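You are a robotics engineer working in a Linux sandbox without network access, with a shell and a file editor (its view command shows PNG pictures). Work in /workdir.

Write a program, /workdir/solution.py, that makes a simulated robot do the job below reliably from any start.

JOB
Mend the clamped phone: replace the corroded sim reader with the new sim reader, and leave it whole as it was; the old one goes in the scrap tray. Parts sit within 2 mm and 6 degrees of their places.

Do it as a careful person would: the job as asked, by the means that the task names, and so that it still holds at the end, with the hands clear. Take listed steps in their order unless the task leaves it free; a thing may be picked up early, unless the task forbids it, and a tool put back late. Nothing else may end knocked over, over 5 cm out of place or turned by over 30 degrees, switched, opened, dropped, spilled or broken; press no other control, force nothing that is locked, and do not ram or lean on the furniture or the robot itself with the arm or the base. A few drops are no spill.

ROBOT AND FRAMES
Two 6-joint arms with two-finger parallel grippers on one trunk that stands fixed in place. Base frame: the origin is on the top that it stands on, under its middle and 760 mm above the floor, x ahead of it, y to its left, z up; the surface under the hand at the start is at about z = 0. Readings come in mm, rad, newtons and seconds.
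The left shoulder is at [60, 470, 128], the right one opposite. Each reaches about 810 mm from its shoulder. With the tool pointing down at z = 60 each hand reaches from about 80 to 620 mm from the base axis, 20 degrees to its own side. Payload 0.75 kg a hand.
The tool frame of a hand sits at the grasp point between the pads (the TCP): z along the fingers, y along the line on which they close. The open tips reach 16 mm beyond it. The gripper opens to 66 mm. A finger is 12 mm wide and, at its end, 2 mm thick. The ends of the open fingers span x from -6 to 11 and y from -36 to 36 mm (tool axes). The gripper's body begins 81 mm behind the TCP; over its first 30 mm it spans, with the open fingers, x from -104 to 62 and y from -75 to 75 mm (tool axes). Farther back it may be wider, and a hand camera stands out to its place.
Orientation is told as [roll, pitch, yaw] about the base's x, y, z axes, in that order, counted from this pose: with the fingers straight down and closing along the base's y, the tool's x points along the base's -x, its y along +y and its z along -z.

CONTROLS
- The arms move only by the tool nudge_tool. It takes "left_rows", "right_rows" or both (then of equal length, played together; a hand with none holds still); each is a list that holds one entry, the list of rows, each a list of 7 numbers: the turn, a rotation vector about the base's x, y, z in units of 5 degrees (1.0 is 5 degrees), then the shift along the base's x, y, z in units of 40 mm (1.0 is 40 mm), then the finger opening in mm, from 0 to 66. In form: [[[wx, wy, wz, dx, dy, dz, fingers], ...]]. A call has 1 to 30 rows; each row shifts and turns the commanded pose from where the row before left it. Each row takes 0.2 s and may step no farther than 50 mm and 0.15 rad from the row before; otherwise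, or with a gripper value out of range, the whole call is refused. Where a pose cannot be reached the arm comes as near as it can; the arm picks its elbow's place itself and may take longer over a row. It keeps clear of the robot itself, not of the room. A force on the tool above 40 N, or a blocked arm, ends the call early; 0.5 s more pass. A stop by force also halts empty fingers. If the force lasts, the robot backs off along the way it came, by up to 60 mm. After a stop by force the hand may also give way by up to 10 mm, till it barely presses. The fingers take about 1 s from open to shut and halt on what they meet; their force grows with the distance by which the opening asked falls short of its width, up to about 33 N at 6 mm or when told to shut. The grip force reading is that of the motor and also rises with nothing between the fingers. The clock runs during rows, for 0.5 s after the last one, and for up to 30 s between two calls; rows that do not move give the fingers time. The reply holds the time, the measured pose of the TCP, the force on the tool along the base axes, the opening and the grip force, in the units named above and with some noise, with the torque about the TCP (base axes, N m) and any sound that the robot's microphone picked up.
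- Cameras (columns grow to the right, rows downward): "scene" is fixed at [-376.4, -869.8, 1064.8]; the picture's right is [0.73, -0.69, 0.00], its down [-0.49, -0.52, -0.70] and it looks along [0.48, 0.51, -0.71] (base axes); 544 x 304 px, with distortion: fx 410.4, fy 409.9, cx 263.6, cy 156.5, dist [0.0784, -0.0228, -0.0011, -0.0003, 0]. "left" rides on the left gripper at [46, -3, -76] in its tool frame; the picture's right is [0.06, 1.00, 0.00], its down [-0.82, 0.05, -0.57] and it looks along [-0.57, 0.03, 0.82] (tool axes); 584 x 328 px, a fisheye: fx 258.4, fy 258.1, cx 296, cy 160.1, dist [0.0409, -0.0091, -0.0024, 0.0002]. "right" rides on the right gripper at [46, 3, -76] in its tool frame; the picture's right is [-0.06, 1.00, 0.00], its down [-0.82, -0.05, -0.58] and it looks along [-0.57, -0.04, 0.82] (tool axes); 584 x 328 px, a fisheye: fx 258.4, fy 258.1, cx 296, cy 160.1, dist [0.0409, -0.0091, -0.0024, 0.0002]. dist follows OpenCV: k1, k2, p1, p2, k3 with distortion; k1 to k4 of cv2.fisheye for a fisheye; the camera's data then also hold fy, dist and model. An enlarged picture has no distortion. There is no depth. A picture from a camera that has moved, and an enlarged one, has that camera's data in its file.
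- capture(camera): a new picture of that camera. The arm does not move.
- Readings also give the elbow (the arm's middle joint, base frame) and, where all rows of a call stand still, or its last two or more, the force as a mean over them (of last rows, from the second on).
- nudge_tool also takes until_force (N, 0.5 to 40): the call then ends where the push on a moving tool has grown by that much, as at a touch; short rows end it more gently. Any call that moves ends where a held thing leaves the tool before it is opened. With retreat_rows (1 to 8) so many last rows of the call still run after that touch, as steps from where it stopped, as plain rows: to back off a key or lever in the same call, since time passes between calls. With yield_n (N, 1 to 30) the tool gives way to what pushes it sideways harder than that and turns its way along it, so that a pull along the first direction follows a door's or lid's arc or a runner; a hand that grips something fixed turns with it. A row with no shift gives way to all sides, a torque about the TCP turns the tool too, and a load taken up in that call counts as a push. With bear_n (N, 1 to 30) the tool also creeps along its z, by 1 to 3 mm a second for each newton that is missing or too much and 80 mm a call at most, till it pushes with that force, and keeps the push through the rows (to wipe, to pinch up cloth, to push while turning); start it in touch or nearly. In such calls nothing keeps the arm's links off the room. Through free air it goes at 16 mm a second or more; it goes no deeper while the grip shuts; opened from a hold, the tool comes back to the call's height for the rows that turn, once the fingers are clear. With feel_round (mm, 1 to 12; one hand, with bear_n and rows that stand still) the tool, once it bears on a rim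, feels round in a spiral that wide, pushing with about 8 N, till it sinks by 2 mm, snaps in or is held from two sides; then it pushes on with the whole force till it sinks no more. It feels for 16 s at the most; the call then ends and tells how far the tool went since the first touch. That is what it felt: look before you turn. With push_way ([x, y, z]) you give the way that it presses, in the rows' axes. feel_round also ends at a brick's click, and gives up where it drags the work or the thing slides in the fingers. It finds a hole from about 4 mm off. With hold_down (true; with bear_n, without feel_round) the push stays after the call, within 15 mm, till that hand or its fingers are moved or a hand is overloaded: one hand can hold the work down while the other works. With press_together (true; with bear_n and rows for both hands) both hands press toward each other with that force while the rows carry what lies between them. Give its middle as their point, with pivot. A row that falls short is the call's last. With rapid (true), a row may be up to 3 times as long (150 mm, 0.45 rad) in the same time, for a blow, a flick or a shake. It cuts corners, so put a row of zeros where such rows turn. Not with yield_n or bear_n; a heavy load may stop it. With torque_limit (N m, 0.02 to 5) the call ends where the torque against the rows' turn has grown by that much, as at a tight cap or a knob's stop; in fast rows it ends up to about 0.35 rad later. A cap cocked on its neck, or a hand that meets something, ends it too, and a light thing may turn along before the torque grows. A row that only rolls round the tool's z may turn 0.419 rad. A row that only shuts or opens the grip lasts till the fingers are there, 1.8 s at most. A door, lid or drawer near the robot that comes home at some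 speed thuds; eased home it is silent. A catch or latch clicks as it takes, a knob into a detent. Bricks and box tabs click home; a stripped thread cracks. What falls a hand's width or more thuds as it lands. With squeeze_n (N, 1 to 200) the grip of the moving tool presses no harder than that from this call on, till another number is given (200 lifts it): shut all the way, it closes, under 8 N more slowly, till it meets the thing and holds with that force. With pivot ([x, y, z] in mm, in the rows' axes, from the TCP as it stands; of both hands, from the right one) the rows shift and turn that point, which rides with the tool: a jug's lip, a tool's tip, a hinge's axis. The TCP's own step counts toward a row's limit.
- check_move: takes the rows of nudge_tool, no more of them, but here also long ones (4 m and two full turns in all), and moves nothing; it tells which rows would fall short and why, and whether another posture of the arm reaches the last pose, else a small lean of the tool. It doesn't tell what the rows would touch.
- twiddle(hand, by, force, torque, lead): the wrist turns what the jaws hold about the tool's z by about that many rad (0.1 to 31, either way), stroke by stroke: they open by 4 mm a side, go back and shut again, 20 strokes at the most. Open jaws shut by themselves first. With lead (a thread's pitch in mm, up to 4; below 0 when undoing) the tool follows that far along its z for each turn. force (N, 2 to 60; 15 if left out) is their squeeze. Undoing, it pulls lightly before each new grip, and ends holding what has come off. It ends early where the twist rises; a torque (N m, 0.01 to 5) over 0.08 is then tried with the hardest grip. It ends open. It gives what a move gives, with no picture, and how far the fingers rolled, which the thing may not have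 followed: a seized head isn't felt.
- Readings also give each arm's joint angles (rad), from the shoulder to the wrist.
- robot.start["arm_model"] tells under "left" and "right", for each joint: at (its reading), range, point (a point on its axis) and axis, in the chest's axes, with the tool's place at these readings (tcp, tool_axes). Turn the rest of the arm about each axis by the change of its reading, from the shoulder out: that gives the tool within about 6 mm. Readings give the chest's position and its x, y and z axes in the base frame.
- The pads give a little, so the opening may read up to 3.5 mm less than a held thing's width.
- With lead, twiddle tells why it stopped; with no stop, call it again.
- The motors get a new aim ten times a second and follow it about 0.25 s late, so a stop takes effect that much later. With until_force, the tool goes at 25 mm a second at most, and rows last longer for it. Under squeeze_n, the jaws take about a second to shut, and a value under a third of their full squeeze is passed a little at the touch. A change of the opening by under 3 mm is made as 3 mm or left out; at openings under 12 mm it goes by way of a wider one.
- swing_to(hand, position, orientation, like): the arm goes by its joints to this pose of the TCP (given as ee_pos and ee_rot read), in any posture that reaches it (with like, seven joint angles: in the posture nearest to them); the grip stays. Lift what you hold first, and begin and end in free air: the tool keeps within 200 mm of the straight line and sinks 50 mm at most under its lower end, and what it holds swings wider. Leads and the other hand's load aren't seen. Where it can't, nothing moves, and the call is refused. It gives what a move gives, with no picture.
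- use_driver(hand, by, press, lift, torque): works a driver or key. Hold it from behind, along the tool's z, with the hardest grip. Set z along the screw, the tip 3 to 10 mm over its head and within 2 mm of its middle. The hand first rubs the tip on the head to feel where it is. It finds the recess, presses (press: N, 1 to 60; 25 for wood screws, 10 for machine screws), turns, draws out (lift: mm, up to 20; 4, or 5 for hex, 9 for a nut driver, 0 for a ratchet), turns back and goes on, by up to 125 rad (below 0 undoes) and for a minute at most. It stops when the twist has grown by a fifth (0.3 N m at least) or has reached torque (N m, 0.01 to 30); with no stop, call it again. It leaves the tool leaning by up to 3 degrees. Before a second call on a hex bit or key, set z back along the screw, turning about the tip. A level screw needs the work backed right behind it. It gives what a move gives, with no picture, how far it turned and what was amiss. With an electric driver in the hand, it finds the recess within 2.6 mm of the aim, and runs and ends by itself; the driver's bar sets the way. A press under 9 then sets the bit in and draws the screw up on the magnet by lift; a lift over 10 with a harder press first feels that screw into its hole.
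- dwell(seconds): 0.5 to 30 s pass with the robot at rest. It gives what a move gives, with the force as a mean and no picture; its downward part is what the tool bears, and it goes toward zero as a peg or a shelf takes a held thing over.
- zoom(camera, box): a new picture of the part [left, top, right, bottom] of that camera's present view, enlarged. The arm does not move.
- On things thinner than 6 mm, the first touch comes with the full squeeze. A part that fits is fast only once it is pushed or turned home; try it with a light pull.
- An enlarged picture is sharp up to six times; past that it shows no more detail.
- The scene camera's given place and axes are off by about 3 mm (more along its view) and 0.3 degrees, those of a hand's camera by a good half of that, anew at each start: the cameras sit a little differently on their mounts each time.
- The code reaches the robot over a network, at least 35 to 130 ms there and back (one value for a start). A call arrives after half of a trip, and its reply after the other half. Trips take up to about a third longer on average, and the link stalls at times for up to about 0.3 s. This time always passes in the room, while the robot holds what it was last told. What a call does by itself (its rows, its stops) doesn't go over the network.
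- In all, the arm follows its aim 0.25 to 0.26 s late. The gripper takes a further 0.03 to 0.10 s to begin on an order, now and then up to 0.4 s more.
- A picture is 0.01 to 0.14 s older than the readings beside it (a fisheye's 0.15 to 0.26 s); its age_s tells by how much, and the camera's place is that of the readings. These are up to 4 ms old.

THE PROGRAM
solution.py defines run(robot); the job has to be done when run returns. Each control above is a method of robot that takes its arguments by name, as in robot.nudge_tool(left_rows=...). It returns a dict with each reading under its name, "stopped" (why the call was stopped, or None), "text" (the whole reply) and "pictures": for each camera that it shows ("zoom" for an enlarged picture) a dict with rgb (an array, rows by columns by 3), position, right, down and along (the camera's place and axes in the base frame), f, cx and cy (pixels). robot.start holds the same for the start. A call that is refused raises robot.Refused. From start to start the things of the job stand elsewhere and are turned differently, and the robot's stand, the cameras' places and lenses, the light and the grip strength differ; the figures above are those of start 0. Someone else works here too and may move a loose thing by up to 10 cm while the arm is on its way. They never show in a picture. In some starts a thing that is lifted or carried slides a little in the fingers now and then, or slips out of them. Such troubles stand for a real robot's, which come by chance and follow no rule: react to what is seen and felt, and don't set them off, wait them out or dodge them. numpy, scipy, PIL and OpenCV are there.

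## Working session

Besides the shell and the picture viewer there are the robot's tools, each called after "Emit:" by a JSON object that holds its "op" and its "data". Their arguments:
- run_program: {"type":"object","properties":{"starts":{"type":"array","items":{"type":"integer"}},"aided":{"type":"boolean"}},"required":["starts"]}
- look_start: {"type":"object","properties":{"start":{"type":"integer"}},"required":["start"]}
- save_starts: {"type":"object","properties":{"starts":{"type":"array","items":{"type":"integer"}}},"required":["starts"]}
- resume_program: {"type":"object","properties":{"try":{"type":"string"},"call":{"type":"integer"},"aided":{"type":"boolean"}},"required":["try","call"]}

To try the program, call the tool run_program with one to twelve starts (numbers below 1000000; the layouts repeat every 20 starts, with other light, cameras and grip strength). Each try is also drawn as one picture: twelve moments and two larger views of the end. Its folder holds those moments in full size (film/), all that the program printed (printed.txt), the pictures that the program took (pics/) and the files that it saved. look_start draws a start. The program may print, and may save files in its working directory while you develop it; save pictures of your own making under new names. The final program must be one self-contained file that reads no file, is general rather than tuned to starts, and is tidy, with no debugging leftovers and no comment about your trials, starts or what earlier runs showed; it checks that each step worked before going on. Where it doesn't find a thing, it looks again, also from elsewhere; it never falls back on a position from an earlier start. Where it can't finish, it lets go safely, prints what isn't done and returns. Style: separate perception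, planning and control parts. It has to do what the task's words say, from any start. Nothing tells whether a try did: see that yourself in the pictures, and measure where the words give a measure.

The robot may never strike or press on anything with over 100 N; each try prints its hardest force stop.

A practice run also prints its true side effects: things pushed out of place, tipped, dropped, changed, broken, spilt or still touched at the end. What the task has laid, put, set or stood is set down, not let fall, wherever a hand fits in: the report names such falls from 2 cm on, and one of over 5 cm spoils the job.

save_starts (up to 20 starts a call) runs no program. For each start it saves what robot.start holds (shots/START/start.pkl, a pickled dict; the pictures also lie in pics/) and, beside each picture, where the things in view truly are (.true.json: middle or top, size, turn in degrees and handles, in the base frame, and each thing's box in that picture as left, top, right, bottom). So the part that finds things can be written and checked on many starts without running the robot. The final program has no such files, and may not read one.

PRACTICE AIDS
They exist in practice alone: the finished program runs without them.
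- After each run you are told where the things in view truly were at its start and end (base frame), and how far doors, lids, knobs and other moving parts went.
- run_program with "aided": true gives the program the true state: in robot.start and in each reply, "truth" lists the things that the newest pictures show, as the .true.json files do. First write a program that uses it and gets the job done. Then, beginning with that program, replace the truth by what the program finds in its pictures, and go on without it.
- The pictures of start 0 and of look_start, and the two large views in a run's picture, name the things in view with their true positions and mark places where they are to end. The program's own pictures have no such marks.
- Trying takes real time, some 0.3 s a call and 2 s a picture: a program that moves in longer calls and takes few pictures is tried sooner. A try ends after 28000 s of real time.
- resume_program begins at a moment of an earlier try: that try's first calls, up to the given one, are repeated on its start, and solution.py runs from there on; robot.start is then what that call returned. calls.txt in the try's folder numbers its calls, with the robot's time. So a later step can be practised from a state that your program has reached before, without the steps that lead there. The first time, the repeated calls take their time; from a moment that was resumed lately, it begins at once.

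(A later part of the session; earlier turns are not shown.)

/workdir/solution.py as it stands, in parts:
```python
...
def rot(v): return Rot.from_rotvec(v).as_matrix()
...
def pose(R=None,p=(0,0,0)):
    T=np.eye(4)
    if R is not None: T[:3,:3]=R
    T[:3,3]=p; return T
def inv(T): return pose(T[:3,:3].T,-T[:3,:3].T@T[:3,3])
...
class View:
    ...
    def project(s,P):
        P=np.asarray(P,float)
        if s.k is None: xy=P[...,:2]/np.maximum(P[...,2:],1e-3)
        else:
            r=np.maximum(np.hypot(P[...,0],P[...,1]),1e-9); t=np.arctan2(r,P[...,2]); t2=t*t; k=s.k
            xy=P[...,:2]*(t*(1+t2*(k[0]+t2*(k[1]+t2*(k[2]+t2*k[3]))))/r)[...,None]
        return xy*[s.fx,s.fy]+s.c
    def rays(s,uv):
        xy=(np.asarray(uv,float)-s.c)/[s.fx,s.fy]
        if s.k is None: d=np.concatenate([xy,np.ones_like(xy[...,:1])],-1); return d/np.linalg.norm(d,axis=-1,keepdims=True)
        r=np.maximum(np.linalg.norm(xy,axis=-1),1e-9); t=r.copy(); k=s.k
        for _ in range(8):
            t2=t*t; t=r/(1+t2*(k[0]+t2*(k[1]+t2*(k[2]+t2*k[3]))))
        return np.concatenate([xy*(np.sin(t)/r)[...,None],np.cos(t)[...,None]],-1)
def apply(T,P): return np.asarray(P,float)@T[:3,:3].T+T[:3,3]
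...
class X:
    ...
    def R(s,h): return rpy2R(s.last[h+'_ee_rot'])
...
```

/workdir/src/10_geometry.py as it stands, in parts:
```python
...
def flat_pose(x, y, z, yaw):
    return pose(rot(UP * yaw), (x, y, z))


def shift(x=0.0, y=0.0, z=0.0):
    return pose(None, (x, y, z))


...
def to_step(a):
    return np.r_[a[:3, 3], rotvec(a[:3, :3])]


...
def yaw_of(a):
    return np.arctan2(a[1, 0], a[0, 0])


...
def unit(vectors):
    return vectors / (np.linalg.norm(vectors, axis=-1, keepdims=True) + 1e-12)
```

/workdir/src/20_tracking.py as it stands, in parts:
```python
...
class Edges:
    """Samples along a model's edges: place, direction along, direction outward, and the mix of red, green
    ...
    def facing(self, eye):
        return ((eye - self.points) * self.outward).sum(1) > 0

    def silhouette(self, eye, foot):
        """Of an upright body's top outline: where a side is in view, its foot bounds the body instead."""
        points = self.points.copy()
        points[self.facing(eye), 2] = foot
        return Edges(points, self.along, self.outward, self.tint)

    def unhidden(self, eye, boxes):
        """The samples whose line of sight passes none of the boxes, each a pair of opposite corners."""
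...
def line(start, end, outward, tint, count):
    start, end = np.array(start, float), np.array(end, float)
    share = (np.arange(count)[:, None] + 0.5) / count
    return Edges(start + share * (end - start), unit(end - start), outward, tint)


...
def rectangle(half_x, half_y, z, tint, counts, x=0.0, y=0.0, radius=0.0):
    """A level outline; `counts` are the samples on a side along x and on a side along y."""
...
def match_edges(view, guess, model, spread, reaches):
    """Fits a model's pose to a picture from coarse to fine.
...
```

```bash
cd /workdir
cat > src/30_models.py <<'EOF'

# ======================================================================================================
# Perception: models of the things
# ======================================================================================================

RED_FALLS = (1, -1, 0)
GREY_ON_BLUE = (1.5, 0, -0.5)
ORANGE_FALLS = (1, 0, -1)
LIGHT_FALLS = (0.33, 0.33, 0.33)
DARK_FALLS = (-0.33, -0.33, -0.33)


def finger_edges(opening):
    """The fingers' outline, in the frame of the point between their tips."""
    sides = []
    for s in (-1, 1):
        pad = s * (opening / 2 - 0.05)
        sides.append(line((4, pad, 0), (-4, pad, 0), (0, -s, 0), DARK_FALLS, 12)
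                     + line((-5.36, pad + 0.1 * s, -1), (-12.1, pad + 2 * s, -20), (-1, -s, 0), DARK_FALLS, 12)
                     + line((5.19, pad + 2.08 * s, -1), (8.75, pad + 11.1 * s, -20), (1, 0.3 * s, 1), DARK_FALLS, 12))
    return sides[0] + sides[1]


def finger_bodies(opening):
    """The corners of a wedge round each finger, in the same frame."""
    corners = np.array([(x + flare * up, opening / 2 + y + lean * up, -up) for up in (0, 60)
                        for x, flare in ((5, 0.22), (-5, -0.37)) for y, lean in ((0, 0.09), (1.7, 0.52))])
    return [corners, corners * (1, -1, 1)]


def clamp_edges(eye, phone_top):
    """The clamp's plate and jaws. The frame lies on the bench under the phone's middle, x toward the screw."""
    phone, screw = ((-56, -24, 13), (56, 24, phone_top)), ((65, -5, 13), (79, 5, 24))
    plate = rectangle(78.15, 36.72, 13.4, GREY_ON_BLUE, (40, 24))
    edges = plate.unhidden(eye, [phone, screw, ((-66, -17.5, 13), (66, 17.5, 25))])
    for s in (-1, 1):
        jaw = rectangle(4.6, 16.67, 24.3, ORANGE_FALLS, (3, 12), x=s * 60.65)
        edges += jaw[~jaw.facing(eye) & (jaw.outward[:, 0] * s > -0.5)].unhidden(eye, [phone, screw])
    return edges


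def cover_edges(eye, fine):
    """The battery cover; its frame lies in the middle of its rim, x toward the speaker."""
    edges = rectangle(56.0, 23.78, 13.9, RED_FALLS, (36, 16), radius=5.8).silhouette(eye, 0.0)
    edges += arc(-42.36, 0, 14.15, 5.05, (0, 0.7, 0.7), 16)
    if fine:
        for i in range(4):
            edges += rectangle(0.57, 6.06, 13.9, (-1, 0, 0), (1, 4), x=41.96 + (i - 1.5) * 2.43)
    return edges


def closed_phone_edges(eye, fine):
    cover = cover_edges(eye - (0, 0, 24.1), fine)
    return clamp_edges(eye, 38) + Edges(cover.points + (0, 0, 24.1), cover.along, cover.outward, cover.tint)

EOF
cat > src/50_arm.py <<'EOF'

# ======================================================================================================
# Control: one arm
# ======================================================================================================

TIP = shift(4, 0, 16)
OPEN = 66.0
TURNING_JOINTS = [0, 1, 3, 4, 5, 6]
DEAD_BAND = np.array([3.5, 16.0, 4.0, 1.5, 1.5, 2.0]) * 1e-3
SHOULDER = 1


class Chain:
    """An arm's kinematics as the robot tells them, from its joints to the point between the finger tips."""

    def __init__(self, start, side):
        model = start["arm_model"][side]
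        chest = pose(np.array(start["chest axes"]).T, start["chest position"])
        self.rest = np.array(model["at"])[TURNING_JOINTS]
        self.points = apply(chest, model["point"])[TURNING_JOINTS]
        self.axes = unit(np.array(model["axis"])[TURNING_JOINTS] @ chest[:3, :3].T)
        axes = Rotation.from_matrix(np.array(model["tool_axes"]).T).as_matrix()
        self.rest_tip = chest @ pose(axes, model["tcp"]) @ TIP

    def _links(self, joints):
        links = [np.eye(4)]
        for axis, point, angle in zip(self.axes, self.points, joints - self.rest):
            turn = rot(axis * angle)
            links.append(links[-1] @ pose(turn, point - turn @ point))
        return links

    def forward(self, joints):
        return self._links(joints)[-1] @ self.rest_tip

    def jacobian(self, joints):
        links = self._links(joints)
        tip = (links[-1] @ self.rest_tip)[:3, 3]
        axes = np.array([link[:3, :3] @ axis for link, axis in zip(links, self.axes)])
        points = np.array([apply(link, point) for link, point in zip(links, self.points)])
        return np.vstack([np.cross(axes, tip - points).T, axes.T])

    def inverse(self, goal, joints):
        joints, weights = np.array(joints), np.array([1, 1, 1, 200, 200, 200.0])
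        for _ in range(60):
            miss = gap(goal, self.forward(joints)) * weights
            if np.linalg.norm(miss) < 1e-3:
                break
            slope = self.jacobian(joints) * weights[:, None]
            step = np.linalg.solve(slope.T @ slope + np.eye(6), slope.T @ miss)
            joints += step * min(1, 0.3 / np.abs(step).max())
        return joints


class Arm:
    """Moves the point between one hand's finger tips to true poses, in spite of friction and joint offsets."""

    def __init__(self, robot, side):
        self.robot, self.side = robot, side
        self.chain = Chain(robot.start, side)
        self.reading = robot.start
        self.offsets = np.zeros(6)
        self.command = pose(POINTING_DOWN, self.read("ee_pos")) @ TIP
        self.slack = np.zeros(6)
        self.opening = OPEN

    def read(self, name):
        return np.array(self.reading[f"{self.side}_{name}"])

    @property
    def read_tip(self):
        return pose(Rotation.from_euler("xyz", self.read("ee_rot")).as_matrix() @ POINTING_DOWN,
                    self.read("ee_pos")) @ TIP

    @property
    def joints(self):
        """The joint readings, refined by the finer reading of the pose."""
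        coarse = self.read("joint angles")[TURNING_JOINTS]
        weights = 1 / np.array([0.2] * 3 + [4e-4] * 3)
        slope = self.chain.jacobian(coarse) * weights[:, None]
        miss = gap(self.read_tip, self.chain.forward(coarse)) * weights
        return coarse + np.linalg.solve(slope.T @ slope + np.eye(6) / 6e-4 ** 2, slope.T @ miss)

    def correction(self, joints, offsets):
        """What turns a pose that is read at these joint readings into the true one."""
        return self.chain.forward(joints + offsets) @ inv(self.chain.forward(joints))

    @property
    def tip(self):
        return self.correction(self.joints, self.offsets) @ self.read_tip

    def send(self, command, row_mm=30.0, still=0, **options):
        """Takes the commanded pose along a straight line to a new one. Tells why it was stopped, if it was."""
        step = gap(command @ inv(TIP), self.command @ inv(TIP))
        count = int(max(1, np.ceil(np.linalg.norm(step[:3]) / row_mm), np.ceil(np.linalg.norm(step[3:]) / 0.14)))
        row = [*np.degrees(step[3:]) / 5 / count, *step[:3] / 40 / count, self.opening]
        rows = [[float(v) for v in row]] * count + [[0, 0, 0, 0, 0, 0, float(self.opening)]] * still
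        joints = self.joints
        before = self.chain.inverse(self.command, joints) - joints
        for first in range(0, len(rows), 30):
            self.reading = self.robot.nudge_tool(**{f"{self.side}_rows": [rows[first:first + 30]]}, **options)
            if self.reading["stopped"]:
                break
        self.command = self.read_tip if "now the measured one" in self.reading["text"] else command
        joints = self.joints
        after = self.chain.inverse(self.command, joints) - joints
        travel = self.chain.inverse(self.command, joints) - self.chain.inverse(command @ inv(pose()) , joints)
        self.slack = np.clip(self.slack + after - before, -DEAD_BAND, DEAD_BAND)
        return self.reading["stopped"]

    def step_to(self, goal, **options):
        """One move toward a true pose, which takes up the slack of every joint that has to turn."""
        joints = self.joints
        miss = gap(goal, self.tip)
        if np.linalg.norm(miss[:3]) > 12 or np.linalg.norm(miss[3:]) > 0.06:
            turn = self.chain.inverse(goal, joints + self.offsets) - joints - self.offsets
        else:
            weights = np.array([1, 1, 1, 30, 30, 100.0])
            slope = self.chain.jacobian(joints + self.offsets) * weights[:, None]
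            cost = np.full(6, 10.0) ** 2
            turn = np.linalg.solve(slope.T @ slope + np.diag(cost), slope.T @ (miss * weights))
            cost[SHOULDER] = 1e12
            without = np.linalg.solve(slope.T @ slope + np.diag(cost), slope.T @ (miss * weights))
            if np.linalg.norm(miss * weights - slope @ without) < 0.35:
                turn = without
        wanted = DEAD_BAND * np.clip(turn / 1e-3, -1, 1)
        aim = self.chain.inverse(self.command, joints) + turn + wanted - self.slack
        stopped = self.send(self.chain.forward(aim), **options)
        far = np.abs(self.joints - joints) > 0.02
        self.slack[far] = (DEAD_BAND * np.sign(turn))[far]
        return stopped

    def go_to(self, goal, within=2.0, tries=8, **options):
        for _ in range(tries):
            self.step_to(goal, **options)
            miss = gap(goal, self.tip)
            trace('   go', self.side, miss[:3], np.degrees(miss[3:]), self.slack * 1e3)
            if np.linalg.norm(miss[:3]) < within and np.linalg.norm(miss[3:]) < 0.015 + within * 0.005:
                return True
        return False

    def set_fingers(self, opening, **options):
        self.opening = opening
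        return self.send(self.command, still=3, **options)

EOF
cat > src/55_eyes.py <<'EOF'

# ======================================================================================================
# Perception: the hand cameras, and the arms' calibration
# ======================================================================================================

OFFSET_SPREAD = np.radians([1.0, 1.0, 1.0, 2.5, 2.5, 2.5])


def box_corners(half_x, half_y, foot, top):
    return np.array([(x, y, z) for x in (-half_x, half_x) for y in (-half_y, half_y) for z in (foot, top)], float)


class Eye:
    """The camera on one hand. `mount` is the true pose of the finger tips in its frame."""

    def __init__(self, arm):
        self.arm = arm
        self.lens = View(arm.robot.start["pictures"][arm.side])
        self.read_mount = inv(self.lens.camera) @ arm.read_tip
        self.mount = self.read_mount

    @property
    def camera(self):
        return self.arm.tip @ inv(self.mount)

    def camera_of(self, view, offsets=None):
        """The true pose from which a picture was taken."""
        offsets = self.arm.offsets if offsets is None else offsets
        return self.arm.correction(view.joints, offsets) @ view.camera @ self.read_mount @ inv(self.mount)

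    def _view(self, picture, fingers):
        view = View(picture)
        view.joints = self.arm.joints
        if fingers:
            for body in finger_bodies(float(self.arm.read("gripper_width"))):
                view.cover(apply(self.mount, body))
        return view

    def wide(self):
        return self._view(self.arm.robot.capture(camera=self.arm.side)["pictures"][self.arm.side], True)

    def close_up(self, points, margin=4, fingers=True):
        """An enlarged picture of the given points of the room."""
        pixels = self.lens.project(apply(inv(self.camera), points))
        low = np.clip(pixels.min(0) - margin, 0, self.lens.size - 30)
        high = np.clip(pixels.max(0) + margin, low + 30, self.lens.size)
        reply = self.arm.robot.zoom(camera=self.arm.side, box=[float(v) for v in (*low, *high)])
        return self._view(reply["pictures"]["zoom"], fingers)

    def find_fingers(self):
        opening = float(self.arm.read("gripper_width"))
        edges = finger_edges(opening)
        view = self.close_up(apply(self.arm.tip, box_corners(14, opening / 2 + 10, -12, 3)), fingers=False)
        match = match_edges(view, self.read_mount, lambda eye, fine: edges, [2, 2, 2, 0.002, 0.002, 0.002],
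                            (36, 28, 20, 12, 8, 4, 3))
        trace('fingers', self.arm.side, to_step(inv(self.read_mount) @ match.pose), match.share)
        if match.share > 0.75:
            self.mount = match.pose
        return match.share > 0.75


class Survey:
    """Finds the phone's place and both arms' joint offsets from all the pictures of the phone so far."""

    def __init__(self):
        self.place = None
        self.sightings = []

    @property
    def phone(self):
        return flat_pose(self.place[0], self.place[1], 0, self.place[2])

    def add(self, eye, view, match):
        floor = np.diag(np.square([0.3, 0.3, 0.3, 0.002, 0.002, 0.002]))
        covariance = np.linalg.inv(match.information + np.eye(6) * 1e-6) + floor
        self.sightings.append((eye, view, match.pose, np.linalg.cholesky(np.linalg.inv(covariance)).T))
        if self.place is None:
            seen = eye.camera_of(view) @ match.pose
            self.place = np.array([seen[0, 3], seen[1, 3], yaw_of(seen)])
        self._solve()

    def _solve(self):
        arms = list({sighting[0].arm: None for sighting in self.sightings})

        def misses(unknowns):
            phone = flat_pose(unknowns[0], unknowns[1], 0, unknowns[2])
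            offsets = dict(zip(arms, unknowns[3:].reshape(-1, 6)))
            parts = [weights @ to_step(inv(eye.camera_of(view, offsets[eye.arm]) @ seen) @ phone)
                     for eye, view, seen, weights in self.sightings]
            return np.concatenate(parts + [offset / OFFSET_SPREAD for offset in offsets.values()])

        unknowns = np.concatenate([self.place] + [arm.offsets for arm in arms])
        for _ in range(3):
            miss = misses(unknowns)
            slope = np.array([(misses(unknowns + probe) - miss) / 1e-5 for probe in np.eye(len(unknowns)) * 1e-5]).T
            unknowns = unknowns - np.linalg.lstsq(slope, miss, rcond=None)[0]
        self.place = unknowns[:3]
        for arm, offsets in zip(arms, unknowns[3:].reshape(-1, 6)):
            arm.offsets = offsets

EOF
cat > dbg.py <<'EOF'

np.set_printoptions(precision=2, suppress=True, linewidth=200)
import pickle as _pk
def trace(*a):
    print(*[round(float(v), 2) if isinstance(v, (float, np.floating)) else v for v in a], flush=True)
class Spy:
    def __init__(s, robot): s.r = robot; s.start = robot.start; s.Refused = robot.Refused; s.n = 0; s.log = []
    def __getattr__(s, name):
        def f(**k):
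            r = getattr(s.r, name)(**k); s.n += 1
            s.log.append((name, k, {a: b for a, b in r.items() if a != 'pictures'}))
            extra = [l for l in r['text'].split('\n') if not l.startswith(('left_', 'right_', 'chest', 'clock', 'left joints', 'right joints'))]
            if name in ('zoom', 'capture'): print('  [%d %s]' % (s.n, name))
            elif extra or r['stopped']: print('  [%d t=%.0f]' % (s.n, r.get('clock', 0)), r['stopped'], extra)
            return r
        return f
    def save(s): _pk.dump(s.log, open('log.pkl', 'wb'))
EOF
cat > exp.py <<'EOF'
def grip_pose(part,z,turn,lean=0.0,x=0.0):
    return part@shift(x,0,z)@pose(rot(UP*turn)@POINTING_DOWN)@pose(rot([0,lean,0]))
def truth(r,keys=('cover','batt','sim')):
    for t in r.get('truth',[]):
        if any(k in t['name'] for k in keys): print('   TRUTH',t)
def setup(robot):
    arms={s:Arm(robot,s) for s in('left','right')}; eyes={s:Eye(a) for s,a in arms.items()}
    return arms,eyes,Survey()
def look_phone(eye,sv,guess,model,reaches=(30,30,20,12,8,6,4,3)):
    v=eye.close_up(apply(guess,box_corners(80,39,10,38)),margin=8)
    m=match_edges(v,inv(eye.camera_of(v))@guess,model,[20,20,20,.1,.1,.1],reaches)
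    seen=eye.camera_of(v)@m.pose
    trace('phone',m.agreeing,m.share,gap(seen,guess)[:3],np.degrees(gap(seen,guess)[3:]))
    if m.share>.7: sv.add(eye,v,m); trace('  survey',sv.place,np.degrees(eye.arm.offsets))
    return v,m
def run(robot):
    robot=Spy(robot); arms,eyes,sv=setup(robot); R=arms['right']; E=eyes['right']; L=arms['left']
    L.go_to(flat_pose(290,230,180,0)@pose(POINTING_DOWN),within=20)
    PH=flat_pose(293,10,0,-np.pi/2)
    R.go_to(grip_pose(PH,130,np.pi,x=45),within=10,still=2)
    E.find_fingers()
    v=E.wide(); c=v.rgb; m=((c[...,0]-c[...,1])>0.5*c[...,0])&((c[...,0]-c[...,2])>0.5*c[...,0])&(c[...,1]<c[...,2]+0.15*c[...,0])&(c[...,0]>70)
    n,lab,st,_=cv2.connectedComponentsWithStats(m.astype(np.uint8)); k=1+st[1:,4].argmax()
    ys,xs=np.nonzero(lab==k); C=E.camera_of(v); d=v.rays(np.c_[xs,ys])@C[:3,:3].T; W=C[:3,3]+d*((35-C[2,3])/d[:,2:])
    (cx,cy),(w,h),a=cv2.minAreaRect(W[:,:2].astype(np.float32)); a=np.radians(a+(90 if h>w else 0))
    if np.sin(a)>0: a+=np.pi
    look_phone(E,sv,flat_pose(cx,cy,0,a),closed_phone_edges)
    R.go_to(grip_pose(sv.phone,90,np.pi,x=25),within=3,still=2); look_phone(E,sv,sv.phone,closed_phone_edges,(20,12,8,6,4,3))
    R.go_to(grip_pose(sv.phone,48,np.pi),within=.5,still=1); look_phone(E,sv,sv.phone,closed_phone_edges,(12,8,6,4,3))
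    R.go_to(grip_pose(sv.phone,36,np.pi),within=.7,row_mm=8)
    R.go_to(grip_pose(sv.phone,27.5,np.pi),within=.5,row_mm=5)
    look_phone(E,sv,sv.phone,closed_phone_edges,(12,8,6,4,3))
    R.set_fingers(0); trace('grip',R.read('gripper_width'),R.read('finger_force'),R.tip[:3,3],R.read('contact_force'))
    look_phone(E,sv,sv.phone,closed_phone_edges,(12,8,6,4,3))
    for i in range(16):
        R.send(shift(0,0,3)@R.command,still=2); trace('pull',R.tip[:3,3],R.read('contact_force'),R.read('gripper_width'))
        if R.tip[2,3]>45: break
    E.wide()
    R.go_to(grip_pose(sv.phone,60,np.pi),within=3); E.wide(); truth(robot.log[-1][2])
    R.go_to(grip_pose(flat_pose(190,-20,0,-np.pi/2),60,np.pi),within=3); E.wide()
    for z in (20,10,6,3): R.go_to(grip_pose(flat_pose(190,-20,0,-np.pi/2),z,np.pi),within=1.5,tries=3,row_mm=8); trace('down',R.tip[:3,3],R.read('contact_force'))
    R.set_fingers(62); E.wide(); truth(robot.log[-1][2])
    R.go_to(grip_pose(flat_pose(190,-20,0,-np.pi/2),70,np.pi),within=5); R.set_fingers(66)
    for z,x,t in [(110,25,0),(70,10,0),(70,10,.8),(70,10,-.8),(70,0,-1.57)]:
        R.go_to(grip_pose(sv.phone@pose(rot(UP*t)),z,np.pi,x=x),within=3,still=2); E.close_up(apply(sv.phone,box_corners(80,39,10,38))); truth(robot.log[-1][2])
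    robot.save()
EOF
cat > build.sh <<'EOF'
#!/bin/bash
# build.sh [main.py]: debug build
cd /workdir; cat src/[0-9]*.py dbg.py "$@" > solution.py
EOF
chmod +x build.sh; ./build.sh exp.py
```

```text
(no output)
```

Emit:
{"op": "run_program", "data": {"starts": [0], "aided": true}}

```text
start 0: the program ran to its end; ended at 75 s after 77 calls; force stops 3, the hardest at 40 N; side effects: none; picture: runs/008_start0/film.png
truly, at the start (base frame, mm): clamped keypad phone middle [293.0, 10.0, 19.0], turned -90.0 degrees; new sim reader middle [295.0, 170.0, 18.0], turned -90.0 degrees; battery cover middle [293.0, 10.0, 32.0], turned -90.0 degrees; scrap tray top [278.0, -187.0, 17.0], turned -97.0 degrees; scrap tray middle [278.0, -187.0, 21.0], turned -97.0 degrees; opening card middle [380.0, -34.0, 4.0], turned -20.0 degrees; glue remover middle [454.0, -174.0, 28.0], turned 9.0 degrees; toothbrush middle [446.0, -91.0, 12.0], turned -4.0 degrees; precision screwdriver middle [440.0, -108.0, 12.0], turned -3.0 degrees; right mouse button middle [380.0, -263.0, 37.0], slid to -0.0 (shut 0.0, open 1.0); scroll wheel middle [379.0, -276.0, 41.0], turned to 0.0 degrees (shut 0.0, open 360.0); computer mouse middle [355.0, -277.0, 32.0], turned 4.0 degrees; left mouse button middle [382.0, -289.0, 37.0], slid to -0.0 (shut 0.0, open 1.0); slim screwdriver middle [486.0, -129.0, 4.0], turned 0.0 degrees; spare part pad middle [295.0, 170.0, 10.0], turned -90.0 degrees; tweezer leg middle [413.0, 24.0, 7.0], turned to -0.0 degrees (shut 0.0, open 5.0)
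truly, at the end (base frame, mm): clamped keypad phone middle [283.0, 2.0, 19.0], turned -91.0 degrees; keypad phone battery middle [283.0, -5.0, 33.0], turned -91.0 degrees; new sim reader middle [295.0, 170.0, 18.0], turned -90.0 degrees; battery cover middle [200.0, -25.0, 7.0], turned -91.0 degrees; scrap tray top [278.0, -187.0, 17.0], turned -97.0 degrees; opening card middle [380.0, -34.0, 4.0], turned -20.0 degrees; tweezer leg middle [413.0, 24.0, 7.0], turned to -0.0 degrees (shut 0.0, open 5.0); tweezers middle [409.0, 17.0, 7.0], turned -159.0 degrees; silicone work mat middle [400.0, 100.0, 4.0], turned -90.0 degrees; magnet pin middle [422.0, 97.0, 16.0], turned -85.0 degrees; spare part pad middle [295.0, 170.0, 10.0], turned -90.0 degrees; magnet pin middle [459.0, 71.0, 16.0], turned -85.0 degrees; toothbrush middle [446.0, -91.0, 12.0], turned -4.0 degrees; phone mainboard middle [461.0, 98.0, 16.0], turned -85.0 degrees; opened phone middle [485.0, -39.0, 11.0], turned -89.0 degrees; wiping tissue middle [488.0, -7.0, 15.0], its own corners [[462.0, 36.0, 16.0], [448.0, -28.0, 12.0], [510.0, -52.0, 12.0], [532.0, 13.0, 9.0]], 86% lying open
truly, parts that move: right mouse button slides from 0 (shut) to 1 (open) mm: -0 at the start, -0 to -0 on the way, -0 at the end; scroll wheel turns from 0 (shut) to 360 (open) degrees: 0 at the start, 0 to 0 on the way, 0 at the end; left mouse button slides from 0 (shut) to 1 (open) mm: -0 at the start, -0 to -0 on the way, -0 at the end; tweezer leg turns from 0 (shut) to 5 (open) degrees: -0 at the start, -0 to -0 on the way, -0 at the end
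 0.99  0.76] [-0.32  0.36  0.11] [-0.75  0.23  0.63  1.5  -1.   -1.03]
  [70 zoom]
   TRUTH {'name': 'keypad phone battery', 'centre': [283.0, -5.0, 33.0], 'size': [54.0, 36.0, 6.0], 'yaw': -91.0, 'tilt': 0, 'foot_top_z': [30.0, 36.0]}
   TRUTH {'name': 'new sim reader', 'centre': [295.0, 170.0, 18.0], 'size': [20.0, 16.0, 5.0], 'yaw': -90.0, 'tilt': 0, 'foot_top_z': [16.0, 21.0]}
   TRUTH {'name': 'battery cover', 'centre': [200.0, -25.0, 7.0], 'size': [112.0, 48.0, 13.0], 'yaw': -91.0, 'tilt': 0, 'foot_top_z': [0.0, 13.0]}
  [71 t=68] None ['stops so far: 3, the hardest at 40 N']
   go right [2.24 1.35 0.57] [ 0.37 -1.35  0.37] [ 1.81 16.   -4.    1.5   1.5  -2.  ]
  [72 zoom]
   TRUTH {'name': 'keypad phone battery', 'centre': [283.0, -5.0, 33.0], 'size': [54.0, 36.0, 6.0], 'yaw': -91.0, 'tilt': 0, 'foot_top_z': [30.0, 36.0]}
   TRUTH {'name': 'new sim reader', 'centre': [295.0, 170.0, 18.0], 'size': [20.0, 16.0, 5.0], 'yaw': -90.0, 'tilt': 0, 'foot_top_z': [16.0, 21.0]}
   TRUTH {'name': 'battery cover', 'centre': [200.0, -25.0, 7.0], 'size': [112.0, 48.0, 13.0], 'yaw': -91.0, 'tilt': 0, 'foot_top_z': [0.0, 13.0]}
  [73 t=72] None ['stops so far: 3, the hardest at 40 N']
   go right [-3.52 -0.78 -2.24] [ 0.06  2.31 -0.1 ] [  3.5 -16.    4.   -1.5  -1.5   2. ]
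  [74 t=73] None ['stops so far: 3, the hardest at 40 N']
   go right [-1.03  0.65  0.  ] [-0.14  0.52  0.47] [-1.69  0.66  3.15  1.5   0.87 -2.  ]
  [75 zoom]
   TRUTH {'name': 'keypad phone battery', 'centre': [283.0, -5.0, 33.0], 'size': [54.0, 36.0, 6.0], 'yaw': -91.0, 'tilt': 0, 'foot_top_z': [30.0, 36.0]}
   TRUTH {'name': 'new sim reader', 'centre': [295.0, 170.0, 18.0], 'size': [20.0, 16.0, 5.0], 'yaw': -90.0, 'tilt': 0, 'foot_top_z': [16.0, 21.0]}
   TRUTH {'name': 'battery cover', 'centre': [200.0, -25.0, 7.0], 'size': [112.0, 48.0, 13.0], 'yaw': -91.0, 'tilt': 0, 'foot_top_z': [0.0, 13.0]}
  [76 t=75] None ['stops so far: 3, the hardest at 40 N']
   go right [-0.63  1.28  1.64] [ 1.32 -0.44 -0.18] [-3.17 16.   -4.    1.5   1.5   2.  ]
  [77 zoom]
   TRUTH {'name': 'keypad phone battery', 'centre': [283.0, -5.0, 33.0], 'size': [54.0, 36.0, 6.0], 'yaw': -91.0, 'tilt': 0, 'foot_top_z': [30.0, 36.0]}
   TRUTH {'name': 'new sim reader', 'centre': [295.0, 170.0, 18.0], 'size': [20.0, 16.0, 5.0], 'yaw': -90.0, 'tilt': 0, 'foot_top_z': [16.0, 21.0]}
   TRUTH {'name': 'battery cover', 'centre': [200.0, -25.0, 7.0], 'size': [112.0, 48.0, 13.0], 'yaw': -91.0, 'tilt': 0, 'foot_top_z': [0.0, 13.0]}
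```

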